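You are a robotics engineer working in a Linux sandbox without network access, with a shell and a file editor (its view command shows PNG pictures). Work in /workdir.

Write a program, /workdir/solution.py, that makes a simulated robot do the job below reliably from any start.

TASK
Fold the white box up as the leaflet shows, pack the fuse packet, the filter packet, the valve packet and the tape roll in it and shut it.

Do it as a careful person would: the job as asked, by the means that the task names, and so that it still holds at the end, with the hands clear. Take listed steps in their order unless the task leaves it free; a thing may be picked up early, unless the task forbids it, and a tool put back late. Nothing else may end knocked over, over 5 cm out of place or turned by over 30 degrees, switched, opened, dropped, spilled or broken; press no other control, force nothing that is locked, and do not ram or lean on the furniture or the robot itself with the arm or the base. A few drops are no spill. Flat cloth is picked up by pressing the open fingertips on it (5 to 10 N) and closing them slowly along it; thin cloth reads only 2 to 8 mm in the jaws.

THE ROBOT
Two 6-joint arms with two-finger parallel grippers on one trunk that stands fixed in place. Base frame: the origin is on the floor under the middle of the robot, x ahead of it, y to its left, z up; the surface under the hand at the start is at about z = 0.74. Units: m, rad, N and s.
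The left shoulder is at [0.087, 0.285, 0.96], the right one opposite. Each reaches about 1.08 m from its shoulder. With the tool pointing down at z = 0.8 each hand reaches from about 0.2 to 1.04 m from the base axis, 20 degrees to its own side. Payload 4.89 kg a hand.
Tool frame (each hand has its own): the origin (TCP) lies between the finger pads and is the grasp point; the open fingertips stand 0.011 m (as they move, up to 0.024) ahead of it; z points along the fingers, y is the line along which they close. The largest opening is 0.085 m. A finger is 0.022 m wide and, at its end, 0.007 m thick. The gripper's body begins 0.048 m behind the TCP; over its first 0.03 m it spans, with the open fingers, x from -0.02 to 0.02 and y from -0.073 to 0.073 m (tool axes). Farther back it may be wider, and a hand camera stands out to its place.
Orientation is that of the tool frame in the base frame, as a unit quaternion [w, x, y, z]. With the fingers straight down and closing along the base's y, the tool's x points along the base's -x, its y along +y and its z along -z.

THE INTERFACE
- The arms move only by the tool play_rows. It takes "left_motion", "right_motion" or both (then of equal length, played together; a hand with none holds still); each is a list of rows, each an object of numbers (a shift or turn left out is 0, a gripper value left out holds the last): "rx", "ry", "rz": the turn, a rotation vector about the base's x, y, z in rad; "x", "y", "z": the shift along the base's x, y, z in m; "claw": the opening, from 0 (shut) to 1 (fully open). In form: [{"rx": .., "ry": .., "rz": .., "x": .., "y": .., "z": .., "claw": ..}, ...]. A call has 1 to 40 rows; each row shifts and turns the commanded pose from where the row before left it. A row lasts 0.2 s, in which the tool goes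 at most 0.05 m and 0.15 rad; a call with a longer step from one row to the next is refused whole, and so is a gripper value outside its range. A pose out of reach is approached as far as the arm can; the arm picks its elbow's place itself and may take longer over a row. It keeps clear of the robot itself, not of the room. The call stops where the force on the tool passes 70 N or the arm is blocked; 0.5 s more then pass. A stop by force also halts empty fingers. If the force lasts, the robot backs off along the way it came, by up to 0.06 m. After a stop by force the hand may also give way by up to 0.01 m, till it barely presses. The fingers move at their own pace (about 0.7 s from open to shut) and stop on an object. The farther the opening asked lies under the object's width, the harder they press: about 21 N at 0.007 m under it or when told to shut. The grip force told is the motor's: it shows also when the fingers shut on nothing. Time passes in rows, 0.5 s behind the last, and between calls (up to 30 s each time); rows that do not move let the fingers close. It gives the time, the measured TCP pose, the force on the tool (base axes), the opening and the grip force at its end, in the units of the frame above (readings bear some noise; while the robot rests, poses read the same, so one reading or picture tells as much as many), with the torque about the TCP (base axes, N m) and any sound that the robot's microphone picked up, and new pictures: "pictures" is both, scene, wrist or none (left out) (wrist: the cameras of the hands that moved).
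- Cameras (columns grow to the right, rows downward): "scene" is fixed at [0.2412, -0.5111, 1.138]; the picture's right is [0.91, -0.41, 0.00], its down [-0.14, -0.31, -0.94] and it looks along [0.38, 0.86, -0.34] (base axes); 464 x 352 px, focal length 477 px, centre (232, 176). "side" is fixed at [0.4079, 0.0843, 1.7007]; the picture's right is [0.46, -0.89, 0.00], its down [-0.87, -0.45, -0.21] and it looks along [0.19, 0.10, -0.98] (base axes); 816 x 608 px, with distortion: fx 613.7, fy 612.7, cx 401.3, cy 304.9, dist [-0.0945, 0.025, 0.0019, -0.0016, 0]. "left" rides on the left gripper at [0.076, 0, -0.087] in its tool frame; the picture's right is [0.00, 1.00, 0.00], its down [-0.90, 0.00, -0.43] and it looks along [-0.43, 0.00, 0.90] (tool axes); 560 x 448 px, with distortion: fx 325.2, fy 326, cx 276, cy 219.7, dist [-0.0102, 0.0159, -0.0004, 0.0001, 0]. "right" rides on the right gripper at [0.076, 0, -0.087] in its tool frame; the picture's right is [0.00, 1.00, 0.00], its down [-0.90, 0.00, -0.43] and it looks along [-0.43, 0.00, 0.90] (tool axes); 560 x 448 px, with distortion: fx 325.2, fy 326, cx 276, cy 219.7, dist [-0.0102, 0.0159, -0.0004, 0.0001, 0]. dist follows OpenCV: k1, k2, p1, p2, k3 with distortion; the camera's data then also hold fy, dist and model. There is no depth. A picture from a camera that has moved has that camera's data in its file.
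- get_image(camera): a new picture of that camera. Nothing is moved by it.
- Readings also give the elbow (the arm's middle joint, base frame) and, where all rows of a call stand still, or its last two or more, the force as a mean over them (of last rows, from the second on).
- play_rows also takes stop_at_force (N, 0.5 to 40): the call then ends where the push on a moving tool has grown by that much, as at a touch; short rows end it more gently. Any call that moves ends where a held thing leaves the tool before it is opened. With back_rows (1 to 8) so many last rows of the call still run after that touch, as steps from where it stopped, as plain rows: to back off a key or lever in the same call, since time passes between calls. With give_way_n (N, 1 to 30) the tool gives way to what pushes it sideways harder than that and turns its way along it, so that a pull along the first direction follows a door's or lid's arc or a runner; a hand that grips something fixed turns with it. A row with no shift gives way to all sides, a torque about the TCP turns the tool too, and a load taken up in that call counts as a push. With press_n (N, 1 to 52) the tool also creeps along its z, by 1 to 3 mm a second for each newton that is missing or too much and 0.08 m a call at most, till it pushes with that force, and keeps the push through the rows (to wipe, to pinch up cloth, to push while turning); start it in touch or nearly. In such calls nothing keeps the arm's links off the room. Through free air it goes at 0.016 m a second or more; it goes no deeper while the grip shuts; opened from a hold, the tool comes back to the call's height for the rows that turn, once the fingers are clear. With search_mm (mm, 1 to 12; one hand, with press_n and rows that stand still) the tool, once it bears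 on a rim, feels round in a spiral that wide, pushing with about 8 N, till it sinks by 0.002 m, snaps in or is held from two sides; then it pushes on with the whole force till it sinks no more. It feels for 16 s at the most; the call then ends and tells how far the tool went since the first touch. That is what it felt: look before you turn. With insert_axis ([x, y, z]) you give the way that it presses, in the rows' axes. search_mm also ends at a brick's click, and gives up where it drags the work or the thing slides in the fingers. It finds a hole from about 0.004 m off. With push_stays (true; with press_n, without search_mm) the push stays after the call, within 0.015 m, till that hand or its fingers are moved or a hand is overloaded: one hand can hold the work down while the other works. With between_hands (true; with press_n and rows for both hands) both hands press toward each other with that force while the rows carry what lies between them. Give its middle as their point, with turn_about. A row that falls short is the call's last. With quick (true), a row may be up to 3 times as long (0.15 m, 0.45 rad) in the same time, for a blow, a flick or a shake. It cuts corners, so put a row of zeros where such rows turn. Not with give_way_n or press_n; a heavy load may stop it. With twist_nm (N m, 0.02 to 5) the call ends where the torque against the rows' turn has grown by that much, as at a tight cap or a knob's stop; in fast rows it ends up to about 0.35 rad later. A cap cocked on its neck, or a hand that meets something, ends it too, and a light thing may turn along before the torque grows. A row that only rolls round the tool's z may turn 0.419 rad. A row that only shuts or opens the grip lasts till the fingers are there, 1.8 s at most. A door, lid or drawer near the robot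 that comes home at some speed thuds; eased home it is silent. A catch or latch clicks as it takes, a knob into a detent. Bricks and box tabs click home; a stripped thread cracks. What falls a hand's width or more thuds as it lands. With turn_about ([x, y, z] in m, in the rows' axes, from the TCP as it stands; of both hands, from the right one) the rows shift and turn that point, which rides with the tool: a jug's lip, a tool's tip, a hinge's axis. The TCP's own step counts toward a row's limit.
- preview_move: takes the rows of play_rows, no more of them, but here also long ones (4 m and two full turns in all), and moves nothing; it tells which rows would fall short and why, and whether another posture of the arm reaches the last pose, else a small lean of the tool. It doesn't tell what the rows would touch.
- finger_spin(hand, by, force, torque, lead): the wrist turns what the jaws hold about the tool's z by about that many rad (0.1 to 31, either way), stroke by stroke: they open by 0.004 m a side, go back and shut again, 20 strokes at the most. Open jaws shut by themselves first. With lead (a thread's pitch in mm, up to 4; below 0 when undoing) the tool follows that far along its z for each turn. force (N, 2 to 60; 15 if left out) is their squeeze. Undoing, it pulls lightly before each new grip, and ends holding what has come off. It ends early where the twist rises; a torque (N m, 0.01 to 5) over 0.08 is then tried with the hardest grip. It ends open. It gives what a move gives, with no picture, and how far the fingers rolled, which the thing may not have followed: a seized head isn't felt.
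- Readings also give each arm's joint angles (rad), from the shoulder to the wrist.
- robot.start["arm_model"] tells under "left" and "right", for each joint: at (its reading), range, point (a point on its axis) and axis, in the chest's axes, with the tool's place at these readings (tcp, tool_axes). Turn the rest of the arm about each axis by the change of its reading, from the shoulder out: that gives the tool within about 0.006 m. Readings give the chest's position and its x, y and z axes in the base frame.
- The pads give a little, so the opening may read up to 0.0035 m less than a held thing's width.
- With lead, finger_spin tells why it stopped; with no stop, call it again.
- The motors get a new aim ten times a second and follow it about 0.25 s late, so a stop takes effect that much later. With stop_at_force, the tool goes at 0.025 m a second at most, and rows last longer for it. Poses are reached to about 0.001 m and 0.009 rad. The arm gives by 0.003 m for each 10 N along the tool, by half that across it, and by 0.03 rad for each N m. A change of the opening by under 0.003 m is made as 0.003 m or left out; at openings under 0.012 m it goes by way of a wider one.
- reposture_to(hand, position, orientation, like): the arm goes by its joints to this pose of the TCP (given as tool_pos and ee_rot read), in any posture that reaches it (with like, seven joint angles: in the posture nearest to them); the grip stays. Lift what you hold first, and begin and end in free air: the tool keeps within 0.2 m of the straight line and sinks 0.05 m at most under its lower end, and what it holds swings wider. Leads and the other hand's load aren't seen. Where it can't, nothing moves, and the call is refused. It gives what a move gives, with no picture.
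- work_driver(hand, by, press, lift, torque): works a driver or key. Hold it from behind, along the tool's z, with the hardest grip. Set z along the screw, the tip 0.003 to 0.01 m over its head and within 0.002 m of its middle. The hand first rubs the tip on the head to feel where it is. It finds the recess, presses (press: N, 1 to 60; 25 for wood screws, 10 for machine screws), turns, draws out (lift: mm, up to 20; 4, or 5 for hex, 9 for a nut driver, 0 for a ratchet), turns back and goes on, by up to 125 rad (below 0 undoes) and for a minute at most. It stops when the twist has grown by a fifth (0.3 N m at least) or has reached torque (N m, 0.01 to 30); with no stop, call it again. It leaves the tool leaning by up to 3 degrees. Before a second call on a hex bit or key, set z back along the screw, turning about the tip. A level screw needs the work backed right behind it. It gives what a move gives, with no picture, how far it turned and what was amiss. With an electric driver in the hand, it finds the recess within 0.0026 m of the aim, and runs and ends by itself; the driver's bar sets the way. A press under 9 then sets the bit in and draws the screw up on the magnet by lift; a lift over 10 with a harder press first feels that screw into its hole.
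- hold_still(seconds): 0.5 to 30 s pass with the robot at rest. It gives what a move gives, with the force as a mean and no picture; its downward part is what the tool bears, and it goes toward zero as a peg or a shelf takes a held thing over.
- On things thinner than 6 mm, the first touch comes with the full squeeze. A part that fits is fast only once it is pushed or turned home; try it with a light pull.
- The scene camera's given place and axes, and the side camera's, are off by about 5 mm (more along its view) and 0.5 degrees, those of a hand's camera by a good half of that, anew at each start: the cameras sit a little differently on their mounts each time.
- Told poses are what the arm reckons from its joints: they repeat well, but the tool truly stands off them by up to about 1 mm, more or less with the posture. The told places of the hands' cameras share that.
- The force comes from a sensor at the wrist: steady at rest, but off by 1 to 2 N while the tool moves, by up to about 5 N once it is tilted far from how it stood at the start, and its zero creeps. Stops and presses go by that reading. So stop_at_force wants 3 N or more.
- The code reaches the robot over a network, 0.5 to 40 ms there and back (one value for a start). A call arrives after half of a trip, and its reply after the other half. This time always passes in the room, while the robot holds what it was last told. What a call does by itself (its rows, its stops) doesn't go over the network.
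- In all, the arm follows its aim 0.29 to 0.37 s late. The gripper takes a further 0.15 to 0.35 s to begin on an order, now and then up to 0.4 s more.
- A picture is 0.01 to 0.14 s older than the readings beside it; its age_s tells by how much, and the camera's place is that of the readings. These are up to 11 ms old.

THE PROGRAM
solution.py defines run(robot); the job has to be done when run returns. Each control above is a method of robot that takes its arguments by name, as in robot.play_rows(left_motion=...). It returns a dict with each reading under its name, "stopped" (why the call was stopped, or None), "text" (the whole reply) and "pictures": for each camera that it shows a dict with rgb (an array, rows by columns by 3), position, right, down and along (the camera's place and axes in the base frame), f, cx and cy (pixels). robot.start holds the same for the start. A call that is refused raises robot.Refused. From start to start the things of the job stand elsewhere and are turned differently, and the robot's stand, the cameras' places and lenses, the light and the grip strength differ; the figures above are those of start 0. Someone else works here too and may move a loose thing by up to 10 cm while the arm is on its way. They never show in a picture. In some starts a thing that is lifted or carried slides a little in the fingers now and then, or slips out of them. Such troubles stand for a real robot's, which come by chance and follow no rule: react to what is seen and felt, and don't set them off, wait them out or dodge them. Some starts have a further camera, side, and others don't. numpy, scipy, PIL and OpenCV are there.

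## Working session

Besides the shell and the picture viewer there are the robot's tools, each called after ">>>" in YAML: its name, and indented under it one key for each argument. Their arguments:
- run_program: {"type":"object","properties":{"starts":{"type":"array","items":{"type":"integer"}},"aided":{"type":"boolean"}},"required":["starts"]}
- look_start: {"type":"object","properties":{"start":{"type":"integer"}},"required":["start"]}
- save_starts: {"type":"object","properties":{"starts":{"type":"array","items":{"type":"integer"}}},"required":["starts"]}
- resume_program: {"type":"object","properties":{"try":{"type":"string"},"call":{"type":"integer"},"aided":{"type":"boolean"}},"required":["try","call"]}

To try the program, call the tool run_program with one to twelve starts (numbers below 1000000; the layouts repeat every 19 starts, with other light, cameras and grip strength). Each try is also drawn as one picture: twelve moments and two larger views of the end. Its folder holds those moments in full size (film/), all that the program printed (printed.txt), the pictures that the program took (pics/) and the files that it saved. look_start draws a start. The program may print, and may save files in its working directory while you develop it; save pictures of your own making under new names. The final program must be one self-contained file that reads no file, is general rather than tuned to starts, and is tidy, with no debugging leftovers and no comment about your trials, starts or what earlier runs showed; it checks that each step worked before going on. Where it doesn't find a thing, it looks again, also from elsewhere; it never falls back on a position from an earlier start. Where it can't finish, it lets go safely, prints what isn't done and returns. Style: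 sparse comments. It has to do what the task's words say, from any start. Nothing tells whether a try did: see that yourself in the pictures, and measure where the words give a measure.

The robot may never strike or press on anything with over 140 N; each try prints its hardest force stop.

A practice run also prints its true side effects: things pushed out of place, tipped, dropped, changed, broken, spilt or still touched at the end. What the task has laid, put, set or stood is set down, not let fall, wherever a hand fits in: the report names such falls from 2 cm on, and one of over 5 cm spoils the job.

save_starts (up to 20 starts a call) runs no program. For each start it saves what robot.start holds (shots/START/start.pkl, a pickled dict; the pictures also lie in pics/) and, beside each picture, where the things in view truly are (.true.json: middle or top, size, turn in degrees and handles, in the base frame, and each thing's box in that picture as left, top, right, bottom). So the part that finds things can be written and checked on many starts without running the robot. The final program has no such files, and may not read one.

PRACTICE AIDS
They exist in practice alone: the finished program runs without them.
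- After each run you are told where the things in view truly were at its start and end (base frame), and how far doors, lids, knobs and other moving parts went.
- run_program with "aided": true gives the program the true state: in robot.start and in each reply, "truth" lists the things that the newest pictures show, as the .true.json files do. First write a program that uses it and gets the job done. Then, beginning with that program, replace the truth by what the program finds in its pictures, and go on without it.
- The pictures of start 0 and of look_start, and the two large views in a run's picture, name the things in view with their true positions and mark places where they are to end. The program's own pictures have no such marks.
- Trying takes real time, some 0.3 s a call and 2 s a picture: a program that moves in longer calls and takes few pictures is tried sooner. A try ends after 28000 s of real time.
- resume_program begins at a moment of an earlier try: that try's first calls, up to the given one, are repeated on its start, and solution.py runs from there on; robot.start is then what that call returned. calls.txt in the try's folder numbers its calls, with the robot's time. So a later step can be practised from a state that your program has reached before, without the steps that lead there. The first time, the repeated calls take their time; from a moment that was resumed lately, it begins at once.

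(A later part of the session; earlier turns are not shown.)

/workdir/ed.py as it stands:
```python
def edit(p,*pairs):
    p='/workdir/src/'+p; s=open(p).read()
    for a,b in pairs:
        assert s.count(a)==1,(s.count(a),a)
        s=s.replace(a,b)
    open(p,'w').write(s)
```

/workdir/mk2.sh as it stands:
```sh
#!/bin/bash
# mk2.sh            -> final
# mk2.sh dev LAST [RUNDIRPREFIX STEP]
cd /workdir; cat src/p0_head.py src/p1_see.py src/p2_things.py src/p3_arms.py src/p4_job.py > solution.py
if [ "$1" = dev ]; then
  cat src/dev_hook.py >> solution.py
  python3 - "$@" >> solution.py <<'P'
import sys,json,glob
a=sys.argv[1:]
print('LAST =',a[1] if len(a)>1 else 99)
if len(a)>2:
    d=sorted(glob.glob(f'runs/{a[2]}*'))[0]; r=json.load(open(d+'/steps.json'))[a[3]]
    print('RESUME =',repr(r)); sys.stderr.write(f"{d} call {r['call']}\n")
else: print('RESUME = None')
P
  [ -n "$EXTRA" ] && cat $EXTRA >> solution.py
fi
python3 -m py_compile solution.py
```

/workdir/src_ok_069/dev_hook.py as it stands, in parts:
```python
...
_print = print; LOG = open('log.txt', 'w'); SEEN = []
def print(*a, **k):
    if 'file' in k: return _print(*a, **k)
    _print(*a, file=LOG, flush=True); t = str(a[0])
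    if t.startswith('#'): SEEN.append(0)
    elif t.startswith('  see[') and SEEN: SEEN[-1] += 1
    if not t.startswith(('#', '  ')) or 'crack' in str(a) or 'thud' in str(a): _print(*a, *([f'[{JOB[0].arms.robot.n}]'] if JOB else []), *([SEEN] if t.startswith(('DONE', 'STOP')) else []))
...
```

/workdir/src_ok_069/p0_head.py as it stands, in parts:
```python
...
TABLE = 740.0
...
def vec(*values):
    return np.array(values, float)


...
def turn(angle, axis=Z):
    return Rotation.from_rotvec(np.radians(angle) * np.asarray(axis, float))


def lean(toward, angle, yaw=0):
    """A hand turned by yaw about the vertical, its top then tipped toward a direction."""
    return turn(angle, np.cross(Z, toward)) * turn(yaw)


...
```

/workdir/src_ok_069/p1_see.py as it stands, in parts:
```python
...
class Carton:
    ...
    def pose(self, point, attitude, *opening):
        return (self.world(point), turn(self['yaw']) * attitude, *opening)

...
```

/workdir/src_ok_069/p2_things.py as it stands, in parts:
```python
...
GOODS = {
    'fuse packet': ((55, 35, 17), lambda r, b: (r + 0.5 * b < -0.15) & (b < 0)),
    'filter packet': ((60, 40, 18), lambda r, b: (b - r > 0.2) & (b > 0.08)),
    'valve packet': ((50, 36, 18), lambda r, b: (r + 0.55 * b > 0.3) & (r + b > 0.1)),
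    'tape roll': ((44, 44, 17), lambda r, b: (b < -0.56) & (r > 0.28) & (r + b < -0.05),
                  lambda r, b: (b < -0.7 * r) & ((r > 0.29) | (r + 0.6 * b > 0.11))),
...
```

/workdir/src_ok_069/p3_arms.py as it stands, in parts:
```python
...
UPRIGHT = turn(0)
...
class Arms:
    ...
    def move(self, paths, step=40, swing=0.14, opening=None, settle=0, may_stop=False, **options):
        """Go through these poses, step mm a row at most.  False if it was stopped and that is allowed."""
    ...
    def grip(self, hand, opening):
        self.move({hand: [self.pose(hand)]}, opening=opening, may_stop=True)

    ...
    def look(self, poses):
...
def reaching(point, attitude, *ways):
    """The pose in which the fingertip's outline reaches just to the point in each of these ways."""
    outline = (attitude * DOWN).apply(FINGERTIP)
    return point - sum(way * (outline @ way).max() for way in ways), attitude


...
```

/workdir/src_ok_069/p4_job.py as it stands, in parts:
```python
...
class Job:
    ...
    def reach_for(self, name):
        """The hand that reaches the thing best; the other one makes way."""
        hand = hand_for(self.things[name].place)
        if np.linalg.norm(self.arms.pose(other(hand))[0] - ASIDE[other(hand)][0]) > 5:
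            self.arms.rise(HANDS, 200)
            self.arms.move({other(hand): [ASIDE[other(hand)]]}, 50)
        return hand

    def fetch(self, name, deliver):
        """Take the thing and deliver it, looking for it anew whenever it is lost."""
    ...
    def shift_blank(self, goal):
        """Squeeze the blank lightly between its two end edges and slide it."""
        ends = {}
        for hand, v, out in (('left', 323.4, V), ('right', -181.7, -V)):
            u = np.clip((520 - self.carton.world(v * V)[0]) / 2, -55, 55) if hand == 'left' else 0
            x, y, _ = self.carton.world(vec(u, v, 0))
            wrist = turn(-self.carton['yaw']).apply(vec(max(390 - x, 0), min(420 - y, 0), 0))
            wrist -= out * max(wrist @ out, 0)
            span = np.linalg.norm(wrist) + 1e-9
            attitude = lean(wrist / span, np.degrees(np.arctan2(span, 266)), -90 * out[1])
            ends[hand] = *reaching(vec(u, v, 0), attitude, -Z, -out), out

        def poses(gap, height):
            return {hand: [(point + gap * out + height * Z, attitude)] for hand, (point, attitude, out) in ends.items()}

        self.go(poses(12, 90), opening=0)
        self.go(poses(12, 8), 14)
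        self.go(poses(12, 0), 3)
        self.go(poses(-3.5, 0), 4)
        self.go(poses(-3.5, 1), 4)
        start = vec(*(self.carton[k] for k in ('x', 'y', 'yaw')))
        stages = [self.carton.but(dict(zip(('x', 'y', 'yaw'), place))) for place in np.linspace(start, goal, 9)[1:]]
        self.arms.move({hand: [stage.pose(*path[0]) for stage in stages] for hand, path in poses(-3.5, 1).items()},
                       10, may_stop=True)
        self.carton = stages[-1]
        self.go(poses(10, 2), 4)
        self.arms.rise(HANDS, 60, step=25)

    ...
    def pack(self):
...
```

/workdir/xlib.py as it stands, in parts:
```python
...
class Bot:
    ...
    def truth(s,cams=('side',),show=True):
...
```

```bash
cd /workdir && cat runs/070_start110/log.txt | cut -c1-200; sed -n '25,100p' runs/070_start110/moves.txt | cut -c1-170 | awk '{$5=$6=$7="";print}' | sed 's/L\[.*R\[/R[/' | head -64
```

```text
#9 both [251] t=676
  fpu[276] (array([ 277.8, -345.3]), 1, False) ([0.271, -0.347, 0.748], 0.0, 0)
  see[334] (376.0,-47.4,0.7) true(375,-49,0) bac=40 lid=1/0 sup 0.70x512
276 736.0 look sight    329.9] F[-0.2 0. -0.2] o85.1 R[ -22.2 -297.4 100.7] F[-0.1 1.3 1. ] o85.1g0
277 738.0 look sight    329.9] F[-0.1 0. -0.1] o85.1g0 R[-101.1 -296.8 99.7] F[0.4 1.2 1.1] o85.1g0
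278 739.6 take fetch    329.9] F[-0.4 -0.1 -0.3] o85.1 R[-109. -297.9 71.4] F[-0.2 1. 1.9] o53.1g0
279 740.9 take fetch    329.9] F[-0.6 0. 0. ] o85.1 R[-109. -297.7 28.8] F[-0.2 1.6 1.8] o53.1g0
280 742.6 take fetch    329.9] F[-0.6 0. 0. ] o85.1 R[-109. -297.4 6.5] F[-0.2 1.2 2. ] o53.1
281 744.7 grip take    329.9] F[-0.4 0. 0. ] o85.1g0 R[-108.9 -297.4 6.7] F[-0.3 1.1 2.1] o34.4g19
282 745.8 rise set_down    329.9] F[-0.9 0.1 -0.1] o85.1 R[-109.5 -297.5 31.3] F[0.2 1.7 0.9] o34.4g19
283 747.1 set_down park    329.9] F[-0.4 0.3 0. ] o85.1g0 R[ -19.1 -297. 31.8] F[-0.7 1.2 1.2] o34.4g20
284 748.0 set_down park    329.9] F[-0.5 0.1 0.4] o85.1g0 R[ -19.5 -297.1 28.6] F[-0.6 1.2 1.3] o34.4g19
285 749.8 set_down park    329.9] F[-0.4 0.4 0.1] o85.1g0 R[ -19.9 -297.2 6.7] F[-0.2 1.2 2.2] o34.4g19
286 751.0 grip set_down    329.9] F[-0.5 0.2 0.2] o85.1 R[ -19.9 -297.3 6.7] F[-0.4 1.2 2. ] o44.5g0
287 752.5 rise set_down    329.9] F[-0.6 0.3 0. ] o85.1 R[ -19.2 -297.2 100.2] F[-0.4 1.1 1. ] o44.5
288 754.2 look sight    329.9] F[-0.5 0.1 0.4] o85.1 R[ -19. -297.3 100.4] F[0. 0.9 0.4] o84.8g0
289 755.9 take fetch    329.9] F[-0.4 -0.2 0. ] o85.1g0 R[ -19.6 -296. 68.7] F[0.2 0.8 0.8] o52.8g0
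290 757.2 take fetch    329.9] F[-0.1 -0.1 0. ] o85.1g0 R[ -19.6 -296.2 25.1] F[0.2 0.8 0.7] o52.8g0
291 758.9 take fetch    329.9] F[-0.1 0.2 0.3] o85.1 R[ -19.6 -296.2 3.7] F[-0.1 1.1 1. ] o52.8g0
292 761.0 grip take    329.9] F[-0.2 -0.2 0.4] o85.1g0 R[ -19.6 -296.2 3.8] F[-0.2 1.2 1.3] o34.4g20
293 762.1 rise set_down    329.9] F[-0.3 -0.2 0.3] o85.1 R[ -19.8 -296.1 31.8] F[ 0. 1.1 -0.4] o34.4g20
294 766.8 set_down stow    329.8] F[-0.5 0.2 0.1] o85.1g0 R[-33.6 35.3 69.8] F[0. 0.5 0.2] o34.4g20
295 768.1 set_down stow    329.9] F[-0.4 -0.1 0. ] o85.1g0 R[-32.7 34.9 28. ] F[0.1 0.9 0.7] o34.4g20
296 769.8 set_down stow    329.9] F[-0.3 0.1 0. ] o85.1 R[-33.1 35. 7. ] F[-0.2 0.7 1.6] o34.4g20
297 771.3 grip set_down    329.9] F[-0.3 0. 0.1] o85.1g0 R[-33. 35. 7.1] F[0.1 1. 0.9] o44.5g0
298 772.8 rise set_down    329.9] F[-0.3 -0.3 0.1] o85.1 R[-33.4 34.7 100. ] F[0. 0.9 0. ] o44.5
299 776.5 look sight    329.9] F[-0.6 0.4 0.1] o85.1g0 R[ 60.4 -298.5 100.3] F[-0.2 1.1 0.5] o84.8
300 778.1 take fetch    329.9] F[-0.6 -0.2 0.2] o85.1g0 R[ 59.2 -299.2 68.3] F[-0.2 0.6 0.9] o57.9
301 779.4 take fetch    329.9] F[-0.6 -0.3 -0.1] o85.1g0 R[ 59.5 -299.1 25.3] F[0.1 0.9 1. ] o57.9g0
302 781.1 take fetch    329.9] F[-0.7 0. 0.2] o85.1g0 R[ 60.1 -299.3 3.4] F[-0.4 0.3 1.4] o57.9g0
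303 783.3 grip take    329.9] F[-0.6 -0.4 0.3] o85.1 R[ 60.1 -299.4 3.6] F[-0.5 0.8 3.8] o39.2g20
304 784.4 rise set_down    329.9] F[-0.6 -0.1 0.3] o85.1g0 R[ 59.4 -299.1 31.6] F[-0.3 0.5 -0.1] o39.2g20
305 789.1 set_down stow    329.9] F[-0.3 0.1 0.1] o85.1 R[32.6 34.2 69.6] F[0.1 0.2 0. ] o39.2g20
306 790.4 set_down stow    329.9] F[-0.6 -0.1 0. ] o85.1g0 R[32.9 34.2 28.4] F[-0.4 0.8 0.7] o39.2g20
307 792.1 set_down stow    329.9] F[-0.5 0.1 -0.1] o85.1g0 R[33. 34.6 7. ] F[-0.4 0.6 2.3] o39.2g20
308 793.4 grip set_down    329.9] F[-0.6 0. -0.1] o85.1 R[32.9 34.4 6.2] F[0.1 0.4 1.2] o49.3g0
309 794.9 rise set_down    329.9] F[-0.6 0.1 0. ] o85.1 R[ 32.5 34. 100.1] F[0.1 0.7 0. ] o49.3g0
310 798.6 look sight    329.9] F[-0.4 -0.2 -0.1] o85.1 R[ -18.7 -222.9 100.2] F[0.2 1.3 0.3] o85.1
311 800.5 look sight    329.9] F[-0.7 0.1 -0.2] o85.1g0 R[ -28.9 -185.8 99.7] F[-0.1 0.4 0.4] o85.1g0
312 802.1 take fetch    329.9] F[-0.4 -0.2 -0.4] o85.1g0 R[ -30. -184.8 68.1] F[-0.1 0.8 0.9] o54.4
313 803.5 take fetch    329.9] F[-0.1 0. -0.2] o85.1 R[ -29.4 -184.4 26.2] F[-0.2 0.7 1.2] o54.4
314 805.1 take fetch    329.9] F[-0.2 0. -0.1] o85.1g0 R[ -30. -184.6 3.8] F[-0.1 0.7 0.7] o54.4g0
315 807.2 grip take    329.9] F[-0.4 -0.1 0.1] o85.1g0 R[ -30. -184.6 3.9] F[0. 0.3 0.9] o35.2g20
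316 808.3 rise set_down    329.9] F[-0.3 0. -0.2] o85.1g0 R[ -29.8 -184.9 31.8] F[-0.4 0.8 -0.2] o35.2g19
317 812.0 set_down stow    329.9] F[-0.3 0.2 0.1] o85.1g0 R[-33. -28.5 70.1] F[0.1 0.2 0.1] o35.2g20
318 813.3 set_down stow    329.9] F[0. 0.1 0. ] o85.1g0 R[-32.7 -28.6 28.5] F[0. 0.7 0.8] o35.2g20
319 815.0 set_down stow    329.9] F[0. 0.1 0. ] o85.1 R[-33.1 -28.5 7. ] F[0.2 0.8 1. ] o35.2g20
320 816.3 grip set_down    329.9] F[-0.1 0.1 0. ] o85.1g0 R[-33.1 -28.4 7. ] F[-0.1 0.9 0.9] o45.1
321 817.8 rise set_down    329.9] F[-0.1 -0.3 -0.3] o85.1g0 R[-32.9 -28.3 100.1] F[0.2 0.4 0. ] o45.6
322 821.5 look sight    329.9] F[ 0.2 0. -0.2] o85.1 R[ 62.2 -223.9 100.8] F[0. 1.2 0.8] o85.1
323 823.1 take fetch    329.9] F[ 0. -0.5 -0.3] o85.1 R[ 62.6 -220.9 67.8] F[-0.1 0.4 1. ] o62.4g0
324 824.4 take fetch    329.9] F[ 0. -0.4 -0.6] o85.1 R[ 62.7 -220.8 25. ] F[-0.1 0.8 0.8] o62.4g0
325 826.1 take fetch    329.9] F[ 0.2 -0.6 -0.3] o85.1 R[ 63.1 -220.9 3.3] F[0. 1.1 0.9] o62.4g0
326 828.3 grip take    329.9] F[-0.3 -0.6 -0.5] o85.1g0 R[ 63.1 -221. 3.2] F[0. 1.1 0.9] o40.8g33
327 829.4 rise set_down    329.9] F[-0.2 -0.4 -0.2] o85.1g0 R[ 62.6 -220.9 31.3] F[ 0.1 0.6 -0.1] o40.8g32
328 833.8 set_down stow    329.9] F[-0.2 0.2 -0.4] o85.1g0 R[ 33.1 -28.6 69.3] F[-0.1 0.4 0.3] o40.8g33
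329 835.1 set_down stow    329.9] F[-0.3 0.1 -0.1] o85.1 R[ 32.5 -29. 28.1] F[0. 1.1 0.5] o40.8g33
330 836.8 set_down stow    329.9] F[-0.3 -0.1 -0.1] o85.1g0 R[ 32.6 -28.8 6.2] F[0.1 0.8 1.5] o40.8g32
331 838.1 grip set_down    329.9] F[-0.4 0. -0.3] o85.1 R[ 32.6 -28.7 6.2] F[0.1 0.9 1.2] o50.9
332 839.6 rise set_down    329.9] F[-0.4 -0.1 -0.4] o85.1 R[ 32.5 -28.8 99.7] F[0.1 0.6 0. ] o50.9g0
333 840.9 rise inspect    329.9] F[-0.2 0. -0.4] o85.1 R[ 32.8 -28.6 159.7] F[ 0. 0.7 -0.3] o50.9
334 844.6 look inspect    260.6] F[-0.4 0.1 0.2] o85.1g0 R[ -0.9 -100.1 259.3] F[0. 1.2 0.6] o84.8
335 862.1 look pack    260.6] F[-0.8 0.2 0.2] o85.1 R[ 0.5 -0.2 170.1] F[-0.1 0.3 0.8] o84.8
```

View /workdir/runs/070_start110/film.png

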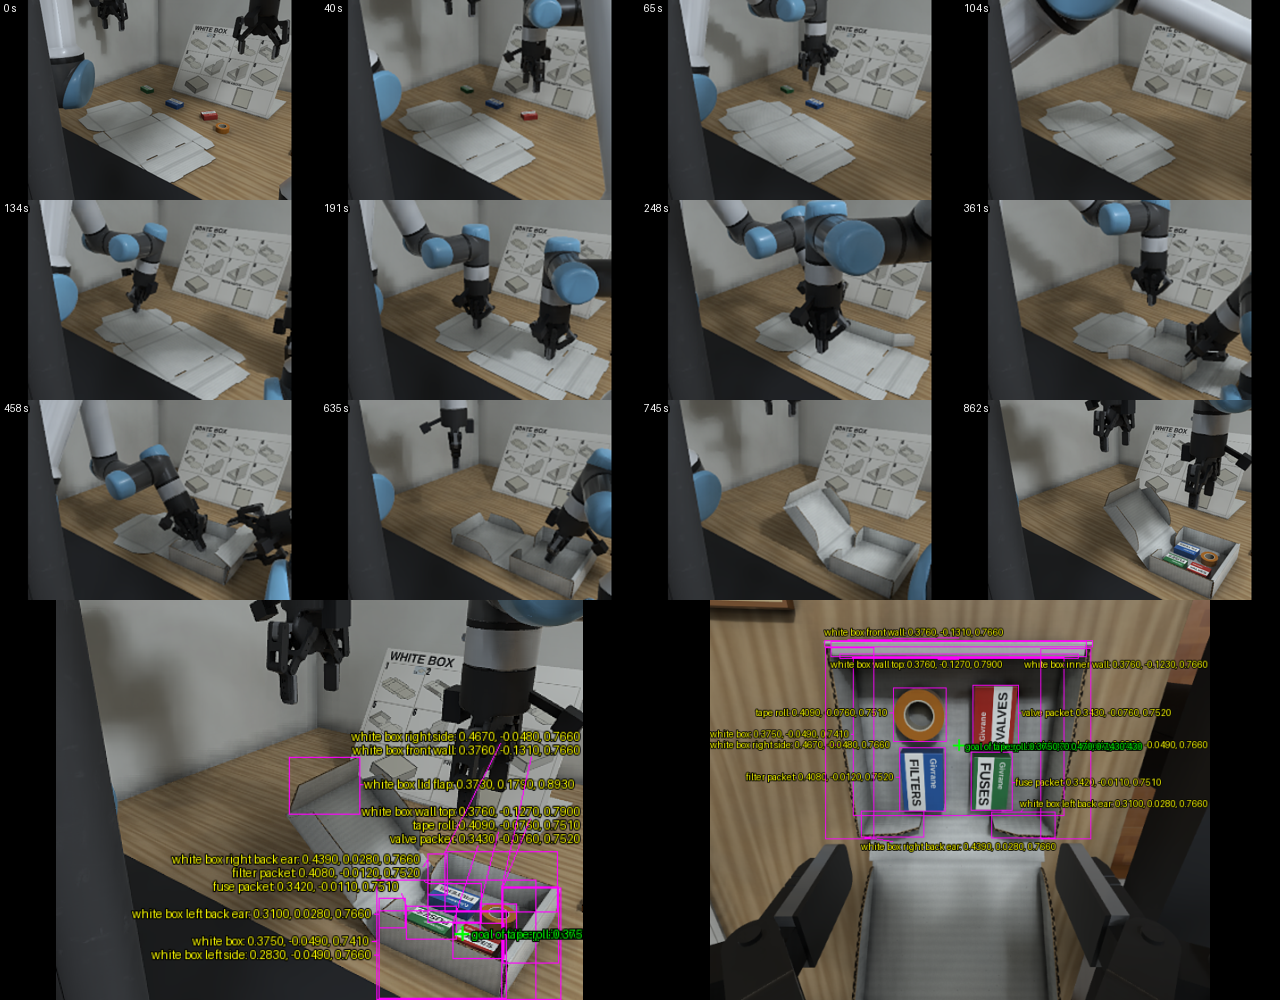

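```bash
cd /workdir && cat > x.py <<'E'
_load = load
def load(job, d):
    _load(job, d); job.tabs_home = True
def stand(job, name, width, dz=0):
    arms = job.arms
    p = job.things[name].place
    a0, a1 = turn(90) * lean(U, 42), turn(90) * lean(U, -42)
    arms.move({'right': [(vec(*p, TABLE + 100), a0)]}, opening=width + 16)
    arms.move({'right': [(vec(*p, TABLE + 9) - a0.apply(Z) * [4, 4, 0], a0)]}, 8, may_stop=True, stop_at_force=8)
    arms.grip('right', width - 7 - dz)
    arms.move({'right': [(vec(*p, TABLE + 60), a0), (vec(*p, TABLE + 60), a1)]}, 10, may_stop=True)
    arms.move({'right': [(vec(*p, TABLE + 12), a1)]}, 4, may_stop=True, stop_at_force=5)
    arms.grip('right', width + 16)
    arms.move({'right': [(arms.pose('right')[0] + 90 * Z, a1)]}, 10)
    arms.look({'right': (vec(380, -300, TABLE + 200), UPRIGHT)})
    _print({n: (t['centre'], t['yaw'], t['tilt']) for n, t in arms.robot.truth.items() if n in GOODS}, arms.robot.n)
def both(job):
    job.reach_for('fuse packet')
    stand(job, 'fuse packet', 55); job.fetch('fuse packet', job.stow)
    job.fetch('filter packet', job.stow); job.fetch('valve packet', job.stow)
    stand(job, 'tape roll', 44, 4)
    Job.pack(job)
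STEPS = STEPS[:9] + (('x', both),) + STEPS[10:]
E
EXTRA=x.py ./mk2.sh dev 9 069_start110 9
```

```text
runs/069_start110 call 251
```

>>> resume_program:
  try: "runs/069_start110"
  call: 251
  aided: true

```text
start 110: the program ran to its end; ended at 853 s after 73 calls; force stops 0; side effects: none; picture: runs/071_start110/film.png
truly, at the start (base frame, m): white box middle [0.334, 0.198, 0.741], turned -15.0 degrees; fuse packet middle [0.626, 0.466, 0.748], turned 73.0 degrees; white box inside top [0.335, 0.2, 0.743], turned -15.0 degrees; filter packet middle [0.577, 0.285, 0.749], turned 83.0 degrees; valve packet middle [0.57, 0.132, 0.749], turned 140.0 degrees; tape roll middle [0.519, 0.056, 0.748], turned -116.0 degrees; heater bar middle [0.608, -0.16, 0.746], turned 0.0 degrees; white box right front ear middle [0.418, 0.065, 0.741], turned to -0.0 degrees (shut 90.0, open 0.0); white box lid flap middle [0.412, 0.49, 0.741], turned to 0.0 degrees (shut 90.0, open 0.0); drip tray middle [0.608, -0.205, 0.747], turned 0.0 degrees; box leaflet middle [0.784, 0.171, 0.873], turned -93.0 degrees; white box right side middle [0.446, 0.168, 0.741], turned to 0.0 degrees (shut 90.0, open 0.0); white box right lid wing middle [0.49, 0.373, 0.741], turned to 0.0 degrees (shut 90.0, open 0.0); oblong gasket middle [0.608, -0.265, 0.746], turned 0.0 degrees; white box lid middle [0.387, 0.397, 0.741], turned to 0.0 degrees (shut 90.0, open 0.0); white box wall top middle [0.3, 0.069, 0.741], turned to -0.0 degrees (shut 90.0, open 0.0)
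truly, at the end (base frame, m): white box middle [0.375, -0.049, 0.741], turned 0.0 degrees; fuse packet middle [0.343, -0.012, 0.751], turned 91.0 degrees; white box inside top [0.375, -0.047, 0.743], turned 0.0 degrees; filter packet middle [0.409, -0.012, 0.752], turned 90.0 degrees; valve packet middle [0.343, -0.076, 0.752], turned -90.0 degrees; tape roll middle [0.408, -0.075, 0.751], turned -21.0 degrees; white box lid flap middle [0.373, 0.179, 0.893], turned to 61.5 degrees (shut 90.0, open 0.0); white box wall top middle [0.376, -0.127, 0.79], turned to 90.1 degrees (shut 90.0, open 0.0); white box inner wall middle [0.376, -0.123, 0.766], turned to 89.1 degrees (shut 90.0, open 0.0); white box front wall middle [0.376, -0.131, 0.766], turned to 89.4 degrees (shut 90.0, open 0.0); white box right side middle [0.467, -0.048, 0.766], turned to 89.4 degrees (shut 90.0, open 0.0); white box left side middle [0.283, -0.049, 0.766], turned to 89.4 degrees (shut 90.0, open 0.0); white box right back ear middle [0.439, 0.028, 0.766], turned to 93.1 degrees (shut 90.0, open 0.0); white box left back ear middle [0.31, 0.028, 0.766], turned to 92.1 degrees (shut 90.0, open 0.0); white box right front ear middle [0.438, -0.127, 0.766], turned to 89.6 degrees (shut 90.0, open 0.0); white box left front ear middle [0.313, -0.128, 0.766], turned to 89.6 degrees (shut 90.0, open 0.0)
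truly, parts that move: white box right front ear turns from 90 (shut) to 0 (open) degrees: -0 at the start, -0 to 89.6 on the way, 89.6 at the end; white box lid flap turns from 90 (shut) to 0 (open) degrees: 0 at the start, 0 to 61.5 on the way, 61.5 at the end; white box right side turns from 90 (shut) to 0 (open) degrees: 0 at the start, 0 to 89.4 on the way, 89.4 at the end; white box right lid wing turns from 90 (shut) to 0 (open) degrees: 0 at the start, 0 to 95.5 on the way, 95.5 at the end; white box lid turns from 90 (shut) to 0 (open) degrees: 0 at the start, 0 to 0.2 on the way, 0.2 at the end; white box wall top turns from 90 (shut) to 0 (open) degrees: -0 at the start, -0 to 90.1 on the way, 90.1 at the end; white box left lid wing turns from 90 (shut) to 0 (open) degrees: 95.1 at the start, 95.1 to 95.1 on the way, 95.1 at the end; white box front wall turns from 90 (shut) to 0 (open) degrees: 89.4 at the start, 89.4 to 89.4 on the way, 89.4 at the end
{'fuse packet': ([0.361, -0.347, 0.757], 0.0, 90), 'filter packet': ([0.44, -0.347, 0.749], 0.0, 0), 'valve packet': ([0.361, -0.271, 0.749], 180.0, 0), 'tape roll': ([0.441, -0.27, 0.748], -112.0, 0)} 260
{'fuse packet': ([0.343, -0.012, 0.751], 91.0, 180), 'filter packet': ([0.409, -0.012, 0.752], 90.0, 0), 'valve packet': ([0.343, -0.076, 0.752], -90.0, 0), 'tape roll': ([0.44, -0.272, 0.76], -180.0, 90)} 306
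```

```bash
cd /workdir && cat runs/071_start110/log.txt | cut -c1-200; grep -E "topple|sight" runs/071_start110/moves.txt | sed 's/L\[.*R\[/R[/' | cut -c1-150
```

```text
#9 both [251] t=676
  fpu[261] (array([ 360.4, -345.9]), -1, False) ([0.361, -0.347, 0.757], 0.0, 90)
  tra[307] (array([ 438.7, -271. ]), -1, False) ([0.44, -0.272, 0.76], -180.0, 90)
  see[323] (376.2,-47.4,0.7) true(375,-49,0) bac=40 lid=1/0 sup 0.70x512
261 703.3 look sight R[ -19.6 -297.7  100. ] F[0.  1.1 1. ] o85.1
262 705.5 topple sight R[ -18.3 -271.6   77.5] F[-0.2  0.8  0.5] o0.0
263 709.8 topple sight R[ -19.8 -307.7   27.9] F[-0.2  1.7  0.4] o0.0
264 710.9 rise topple R[ -19.2 -307.8  100.1] F[-0.3  1.2  0.2] o0.0
265 712.4 look sight R[ -19.3 -298.4  100. ] F[-0.1  0.4  1. ] o85.1
266 713.9 look sight R[ -19.4 -325.8  100. ] F[-0.1  1.6  0.6] o85.1g0
277 736.0 look sight R[  61.3 -299.2  100.4] F[0.  1.4 0.6] o85.1g0
288 758.2 look sight R[ -17.5 -222.6  100.3] F[-0.1  1.5  0.9] o85.1
307 801.8 look sight R[  60.9 -223.3  100. ] F[-0.4  0.4  1. ] o85.1g0
308 804.0 topple sight R[  60.2 -250.2   86.7] F[-0.4  1.1  0.8] o0.0
309 808.3 topple sight R[  61.4 -214.7   36.9] F[-0.3  0.3  0.5] o0.0
310 809.4 rise topple R[  61.7 -214.3   99.4] F[0.1 0.7 0. ] o0.0
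311 810.9 look sight R[  61.3 -224.    99.5] F[0.  1.  0.5] o85.1
```

```bash
cd /workdir; python3 - <<'E'
import json,glob,re
for d in sorted(glob.glob('runs/06[79]_start*')):
    s=json.load(open(d+'/steps.json')); c=[s[str(i)]['call'] for i in range(11)]
    n=len(open(d+'/moves.txt').readlines())
    mx=0
    for l in open(d+'/moves.txt'):
        for m in re.findall(r'F\[([^\]]*)\]',l):
            f=[float(x) for x in m.split()]; k=sum(x*x for x in f)**.5
            if k>mx: mx,w=k,l.split()[2:4]
    print(d[9:],[b-a for a,b in zip(c,c[1:]+[n])],round(mx),w)
E
grep -E "shift_blank|look_over" runs/069_start110/moves.txt | cut -c1-190
```

```text
start100 [4, 47, 22, 24, 28, 12, 37, 36, 17, 48, 23] 54 ['fold', 'fold_each']
start101 [4, 47, 22, 24, 28, 12, 37, 36, 17, 48, 24] 56 ['hold', 'fold']
start102 [4, 47, 22, 24, 28, 12, 33, 36, 17, 48, 24] 56 ['fold', 'fold_each']
start103 [4, 47, 22, 24, 28, 12, 33, 36, 17, 58, 24] 55 ['hold', 'fold']
start104 [4, 45, 31, 24, 28, 12, 33, 36, 17, 69, 23] 56 ['hold', 'fold']
start105 [4, 45, 22, 24, 28, 12, 33, 36, 17, 48, 24] 55 ['fold', 'fold_each']
start106 [4, 54, 22, 24, 28, 12, 35, 36, 17, 48, 23] 55 ['hold', 'fold']
start107 [4, 47, 31, 24, 28, 12, 40, 36, 17, 48, 23] 57 ['press_tabs_home', 'roll']
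start108 [4, 45, 22, 36, 28, 12, 33, 36, 17, 48, 24] 54 ['hold', 'fold']
start109 [4, 47, 22, 24, 28, 12, 33, 36, 17, 48, 24] 58 ['hold', 'fold']
start110 [4, 47, 40, 24, 28, 12, 43, 36, 17, 48, 24] 56 ['hold', 'fold']
start111 [4, 54, 22, 24, 28, 12, 41, 36, 17, 48, 24] 56 ['fold', 'fold_each']
start112 [4, 47, 22, 24, 28, 12, 38, 36, 17, 48, 23] 57 ['hold', 'fold']
start113 [4, 45, 22, 24, 28, 12, 41, 36, 17, 48, 23] 57 ['hold', 'fold']
start114 [4, 60, 31, 24, 28, 12, 40, 36, 17, 48, 23] 56 ['hold', 'fold']
start115 [4, 47, 31, 24, 28, 12, 39, 36, 17, 48, 24] 56 ['hold', 'fold']
start116 [4, 54, 31, 24, 28, 12, 41, 36, 17, 48, 23] 57 ['fold', 'fold_each']
start117 [4, 45, 22, 24, 28, 12, 42, 36, 17, 48, 23] 55 ['hold', 'fold']
start118 [4, 47, 22, 24, 28, 12, 43, 36, 17, 48, 24] 54 ['hold', 'fold']
4 11.3 look look_over_blank L[ 11.8 203.3 229.7] F[-0.4  0.1  0.3] o85.1 R[ 100.5 -125.6  231.1] F[0.4 0.  0.4] o85.1
54 119.3 look look_over_blank L[ 14.4 200.1 229.2] F[-0.2  0.   0.7] o84.8 R[ 102.  -128.   230.4] F[-0.5  0.1  0.5] o85.1g0
55 121.5 shift_blank square_blank L[ 51.4 345.9  93.8] F[ 0.   0.5 -0.1] o0.0 R[  -0.4 -206.    93.4] F[0.2 0.7 1.8] o0.0
56 123.4 shift_blank square_blank L[ 51.1 345.8  11.6] F[0.7 0.8 0. ] o0.0 R[  -0.5 -205.7   11.7] F[-0.2  0.5  1.8] o0.0
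57 124.7 shift_blank square_blank L[ 51.3 345.9   3. ] F[ 0.4  0.6 -0.3] o0.0 R[  -0.2 -205.7    3.4] F[-0.3  0.7  2.1] o0.0
58 126.2 shift_blank square_blank L[ 51.7 333.7   4.2] F[ 2.9  7.8 -0.3] o0.0 R[   0.  -192.8    3. ] F[-2.8 -6.7  2.6] o0.0
59 127.1 shift_blank square_blank L[ 51.7 333.7   4.9] F[ 3.   7.9 -0.4] o0.0 R[  -1.3 -192.6    3.3] F[-2.8 -6.9  1.1] o0.0
60 132.6 shift_blank square_blank L[ 64.2 174.8   5.9] F[1.5 2.5 3.3] o0.0 R[ 148.8 -342.2    4.2] F[-0.5  1.2  1.3] o0.0
61 134.1 shift_blank square_blank L[ 51.5 343.4   5.4] F[ 0.4 -1.7  3.1] o0.0 R[   0.2 -203.4    5.5] F[-0.3  1.   1.1] o0.0
62 135.4 rise shift_blank L[ 50.7 344.4  59.4] F[ 0.7  0.3 -0.8] o0.0 R[  -0.2 -203.8   59.9] F[0.2 0.6 0.7] o0.0
63 137.9 look look_over_blank L[  9.3 240.2 229.7] F[ 0.1  0.4 -0.3] o85.1 R[  10.  -100.9  229.6] F[-0.4  0.4 -0.1] o85.1
64 141.0 shift_blank square_blank L[ 55.2 346.3  89.7] F[-0.4  0.   0.1] o0.0 R[   0.  -205.3   93.8] F[0.2 1.  1.8] o0.0
65 142.9 shift_blank square_blank L[ 55.5 345.9   7.9] F[-0.2  0.4  0.7] o0.0 R[   0.6 -204.9   11.2] F[-0.1  0.9  1.7] o0.0
66 144.2 shift_blank square_blank L[ 55.5 345.8  -0.2] F[-0.1  0.5  1.8] o0.0 R[   0.6 -205.1    3.5] F[-0.4  0.5  2. ] o0.0
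67 145.7 shift_blank square_blank L[ 56.  334.1   0.5] F[2.7 9.9 0.1] o0.0 R[  -0.5 -192.2    3.1] F[-4.3 -9.5  3.1] o0.0
68 146.6 shift_blank square_blank L[ 56.6 333.6   1.1] F[ 3.2 10.8 -0.4] o0.0 R[  -0.1 -192.3    3.4] F[ -4.2 -10.    1.4] o0.0
69 150.5 shift_blank square_blank L[ 54.4 271.8   2.3] F[-0.3  3.   6.1] o0.0 R[ 128.6 -246.     4.8] F[-1.4  1.6  4. ] o0.0
70 152.0 shift_blank square_blank L[ 55.3 343.5   1. ] F[-0.3 -0.1 -0.3] o0.0 R[   0.7 -202.4    4.9] F[-0.4  1.4  1.4] o0.0
71 153.3 rise shift_blank L[ 54.9 344.3  60.3] F[-0.4  0.1  0. ] o0.0 R[   0.3 -202.6   60.1] F[-0.5  0.8  1. ] o0.0
72 155.8 look look_over_blank L[  9.7 239.9 229. ] F[-0.2  0.4 -0.2] o85.1 R[ 10.6 -99.7 229.4] F[ 0.   0.3 -0.2] o85.1g0
73 158.0 shift_blank square_blank L[ 55.5 346.1  90.4] F[0.1 0.2 0.6] o0.0 R[  -0.1 -204.4   92.9] F[0.3 0.8 1.1] o0.0
74 159.9 shift_blank square_blank L[ 55.6 346.7   8.1] F[-0.9 -0.1  0.1] o0.0 R[  -0.  -204.7   10.1] F[0.2 0.5 1.4] o0.0
75 161.2 shift_blank square_blank L[ 55.3 346.4  -0.1] F[0.  0.3 0.6] o0.0 R[  -0.1 -204.8    2.1] F[0.1 0.5 1.9] o0.0
76 162.7 shift_blank square_blank L[ 56.7 334.7   0.7] F[ 2.1 10.6 -0.3] o0.0 R[  -1.1 -192.4    2.1] F[-3.1 -9.7  2.9] o0.0
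77 163.6 shift_blank square_blank L[ 56.8 334.5   1.2] F[ 2.1 11.1 -0.5] o0.0 R[  -1.8 -192.3    2.6] F[-2.4 -9.9  1.1] o0.0
78 165.9 shift_blank square_blank L[ 53.1 336.7   0.5] F[ 0.8 10.5 -0.2] o0.0 R[  69.7 -192.6    2.5] F[-1.6 -9.1  1. ] o0.0
79 167.4 shift_blank square_blank L[ 55.9 344.5   1.8] F[ 0.   0.  -0.6] o0.0 R[  -0.4 -202.8    3.4] F[-0.3  0.8  1.2] o0.0
80 168.7 rise shift_blank L[ 55.7 344.7  60. ] F[-0.6  0.3 -0.4] o0.0 R[  -0.5 -202.9   60. ] F[-0.2  0.8  0.4] o0.0
81 171.2 look look_over_blank L[ 10.4 240.5 229.1] F[-0.9  0.2  0. ] o85.1g0 R[   9.9 -100.2  229.7] F[-0.1 -0.1 -0.4] o85.1g0
82 175.4 look look_over_blank L[ 10.5 239.1 230.9] F[-0.4  0.2 -0.1] o85.1g0 R[   9.5 -100.1  230. ] F[0.3 0.5 0. ] o85.1
83 179.1 look look_over_blank L[ 10.  240.  229.8] F[ 0.   0.3 -0.2] o85.1g0 R[  9.7 -99.9 230. ] F[ 0.3  0.5 -0.1] o85.1g0
```

```bash
cd /workdir && for s in 067_start104 067_start107 069_start114 069_start115 069_start116 069_start111 069_start118; do echo $s $(sed -n 2p runs/$s/log.txt) $(grep -A2 '#2' runs/$s/log.txt | tail -1 | sed 's/.*edge//;s/np.float64//g'); grep -E "shift_blank square" runs/$s/moves.txt | awk '(NR%7==3||NR%7==5||NR%7==6)' | cut -c1-190 | sed 's/shift_blank square_blank//;s/o0.0//g'; done
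```

```text
067_start104 (397.3,202.6,-33.8) true(398,204,-34) edge 238.0 {'l': 0.0, 'r': 0.0} 238.0 {'l': (0.5), 'r': (0.1)}
55 122.1  L[-28.7 346.4   3. ] F[-0.3 -0.1  0.1]  R[   0.6 -204.5    4. ] F[0.3 0.5 0.5] 
57 124.4  L[-28.8 333.9   5.1] F[5.  8.7 0.4]  R[   0.1 -192.5    4.7] F[-5.4 -8.5  2.7] 
58 131.2  L[-99.4 111.6   5. ] F[0.7 1.5 3.5]  R[ 214.6 -303.7    5.7] F[-0.7  1.4  2.2] 
64 141.3  L[ 49.3 346.2   0.2] F[ 0.3 -0.6  2. ]  R[   0.2 -204.4    1.5] F[0.4 0.2 1.1] 
66 143.6  L[ 49.7 334.5   0.5] F[ 2.7 10.7  0. ]  R[   0.2 -192.2    1.7] F[ -2.6 -10.    0.4] 
67 146.1  L[ 28.6 352.2   1. ] F[ 1.5 11.6 -0.1]  R[  72.9 -174.9    1.9] F[ -1.6 -11.1   0.6] 
067_start107 (404.2,162.2,-19.8) true(405,164,-20) edge 238.0 {'l': 0.0, 'r': 0.0} 238.0 {'l': (0.1), 'r': (0.5)}
57 115.4  L[  3.6 346.8   2.1] F[1.1 0.  0.3]  R[   0.6 -204.1    1.6] F[0.1 0.1 0.5] 
59 117.7  L[  3.6 334.5   3.4] F[4.2 8.5 0. ]  R[   0.1 -191.7    1.8] F[-2.4 -9.5  0.5] 
60 123.2  L[-58.1 178.9   4.5] F[2.2 1.6 4.5]  R[ 114.5 -310.4    2.9] F[ 0.1 -0.3  0.4] 
66 133.4  L[ 50.2 346.6   0.5] F[ 0.2 -0.3  0.5]  R[   0.6 -204.9    0.2] F[-0.5 -0.5  2.9] 
68 135.7  L[ 50.9 333.8   1.7] F[1.8 8.9 0. ]  R[  -0.9 -192.     0.5] F[ -0.5 -10.2   2.2] 
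69 138.0  L[ 37.  312.    1.8] F[1.7 9.9 0. ]  R[  16.8 -216.1    0.4] F[-1.5 -7.6  2.3] 
069_start114 (521.7,151.2,5.5) true(522,152,6) edge 286.0 {'l': 0.0, 'r': 0.0} 286.0 {'l': (0.2), 'r': (0.1)}
70 149.2  L[ 14.5 345.9   2.3] F[ 0.6 -0.4  0.1]  R[  -0.1 -204.5    0. ] F[ 0.3 -0.1  2.7] 
72 151.4  L[ 14.6 334.1   3.1] F[-0.6 12.1  0.6]  R[   0.2 -192.9    0. ] F[  1.5 -13.8   1.4] 
73 155.3  L[-33.8 203.6   4.8] F[0.7 2.5 4.8]  R[ -98.3 -311.9    0.2] F[ 0.2  1.  -0.1] 
79 165.9  L[ 27.4 347.    0.2] F[0.3 0.7 0.7]  R[   0.7 -205.1   -0.1] F[ 0.7 -0.6  2.4] 
81 168.2  L[ 27.7 334.3   1.6] F[ 0.7 10.  -0.6]  R[   0.3 -192.5    0.1] F[ -1.3 -11.1   2.1] 
82 170.4  L[ 15.3 319.9   1.8] F[ 1.3  9.8 -0.2]  R[  -7.8 -207.4   -0.1] F[ -0.3 -10.5  -0.1] 
069_start115 (448.1,9.4,36.1) true(448,11,36) edge 286.0 {'l': 0.0, 'r': 0.0} 286.0 {'l': (-0.6), 'r': (0.3)}
57 121.6  L[ 55.1 346.2   3.6] F[ 0.9 -0.7 -0.4]  R[  -0.3 -205.1    0. ] F[ 0.4 -0.8  1.9] 
59 123.9  L[ 55.3 330.1   5.2] F[-0.3  0.6  1.1]  R[  -0.5 -189.9    0.5] F[ 0.4 -2.2 -0.2] 
60 129.3  L[250.1 239.9   3.9] F[ 0.1 -1.  -1.8]  R[-100.1 -148.9    3.1] F[ 2.7 -0.3  5.7] 
66 140.0  L[ 55.3 346.    1.5] F[ 0.1 -0.9  0.1]  R[  -0.3 -205.1    0.1] F[ 0.6 -0.2  2.1] 
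68 142.3  L[ 55.  334.3   2.3] F[-3.1 10.2 -2.1]  R[  -0.8 -193.5    0.3] F[  4.2 -11.1   0.4] 
69 147.8  L[215.1 277.5   3.1] F[ 0.6  8.3 -1.5]  R[ -53.4 -178.9    1. ] F[-1.3 -9.6 -0.3] 
069_start116 (414.0,128.1,31.9) true(413,128,32) edge 238.0 {'l': 0.0, 'r': 0.0} 238.0 {'l': (-0.1), 'r': (0.1)}
64 131.7  L[ 55.  346.    4.1] F[0.4 0.5 2.2]  R[   0.4 -204.9   -0.1] F[ 0.1 -0.3  1.1] 
66 133.9  L[ 55.1 330.5   5.8] F[-0.7  2.1  4.5]  R[  -0.1 -190.9    0.2] F[ 1.7 -2.2  0. ] 
67 139.3  L[157.4 163.8   5.6] F[-0.6  0.2  1.9]  R[-163.8 -248.9    0.6] F[0.7 0.3 0.2] 
73 149.4  L[ 54.8 345.9   0. ] F[-0.8  0.3  0.4]  R[   0.4 -205.1    0.3] F[ 0.1 -0.5  0.7] 
75 151.8  L[ 55.6 333.7   1.1] F[-2.8 10.6  0.6]  R[   0.4 -193.6    1. ] F[  1.5 -11.8   0.5] 
76 155.6  L[120.3 279.    0.7] F[ 0.2 12.   0.6]  R[ -80.8 -211.1    0.8] F[ -1.  -11.9   0.4] 
069_start111 (417.5,120.1,14.3) true(417,121,14) edge 238.0 {'l': 0.0, 'r': 0.0} 238.0 {'l': (0.3), 'r': (0.2)}
64 132.8  L[ 55.  345.9   1. ] F[ 0.4  0.4 -0.1]  R[   0.3 -204.7   -0.1] F[-0.3  0.3 -0.5] 
66 135.1  L[ 55.4 333.9   2.1] F[-1.6 12.4  0.4]  R[  -0.4 -192.8    0.4] F[  1.4 -12.3  -0.6] 
67 139.1  L[100.9 215.6   2.3] F[ 1.6 12.8 -0.3]  R[ -84.8 -280.3    0.6] F[ -1.6 -11.5  -0.4] 
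069_start118 (652.4,-3.9,-31.1) true(652,-4,-31) edge 386.0 {'l': 0.0, 'r': 0.0} 386.0 {'l': (-0.1), 'r': (0.6)}
57 116.5  L[-54.9 346.5   0.2] F[ 0.1 -0.7  0.2]  R[   0.6 -204.3    0.1] F[ 0.1 -0.2  1.3] 
59 118.8  L[-55.6 334.6   0.5] F[ 4.1  7.5 -1.2]  R[   0.5 -192.4    0.4] F[-4.  -8.1 -0.5] 
60 125.8  L[-316.3  227.2    0.7] F[-0.8  9.5 -0.8]  R[   3.2 -195.1    0.9] F[  1.2 -10.4   0.3] 
```

```bash
cd /workdir && python3 - <<'E'
from ed import edit
edit('p4_job.py',
("""            attitude = lean(wrist / span, np.degrees(np.arctan2(span, 266)), -90 * out[1])
            ends[hand] = *reaching(vec(u, v, 0), attitude, -Z, -out), out
""", """            tilt = np.degrees(np.arctan2(span, 266))
            ends[hand] = *reaching(vec(u, v, -min(tilt / 12, 1.6)), lean(wrist / span, tilt, -90 * out[1]), -Z, -out), out
"""),
('"""Squeeze the blank lightly between its two end edges and slide it."""', '"""Squeeze the blank between its end edges and slide it.  A leaning finger rides up, so it goes lower."""'),
)
E
./mk2.sh dev 2
```

```text
(no output)
```

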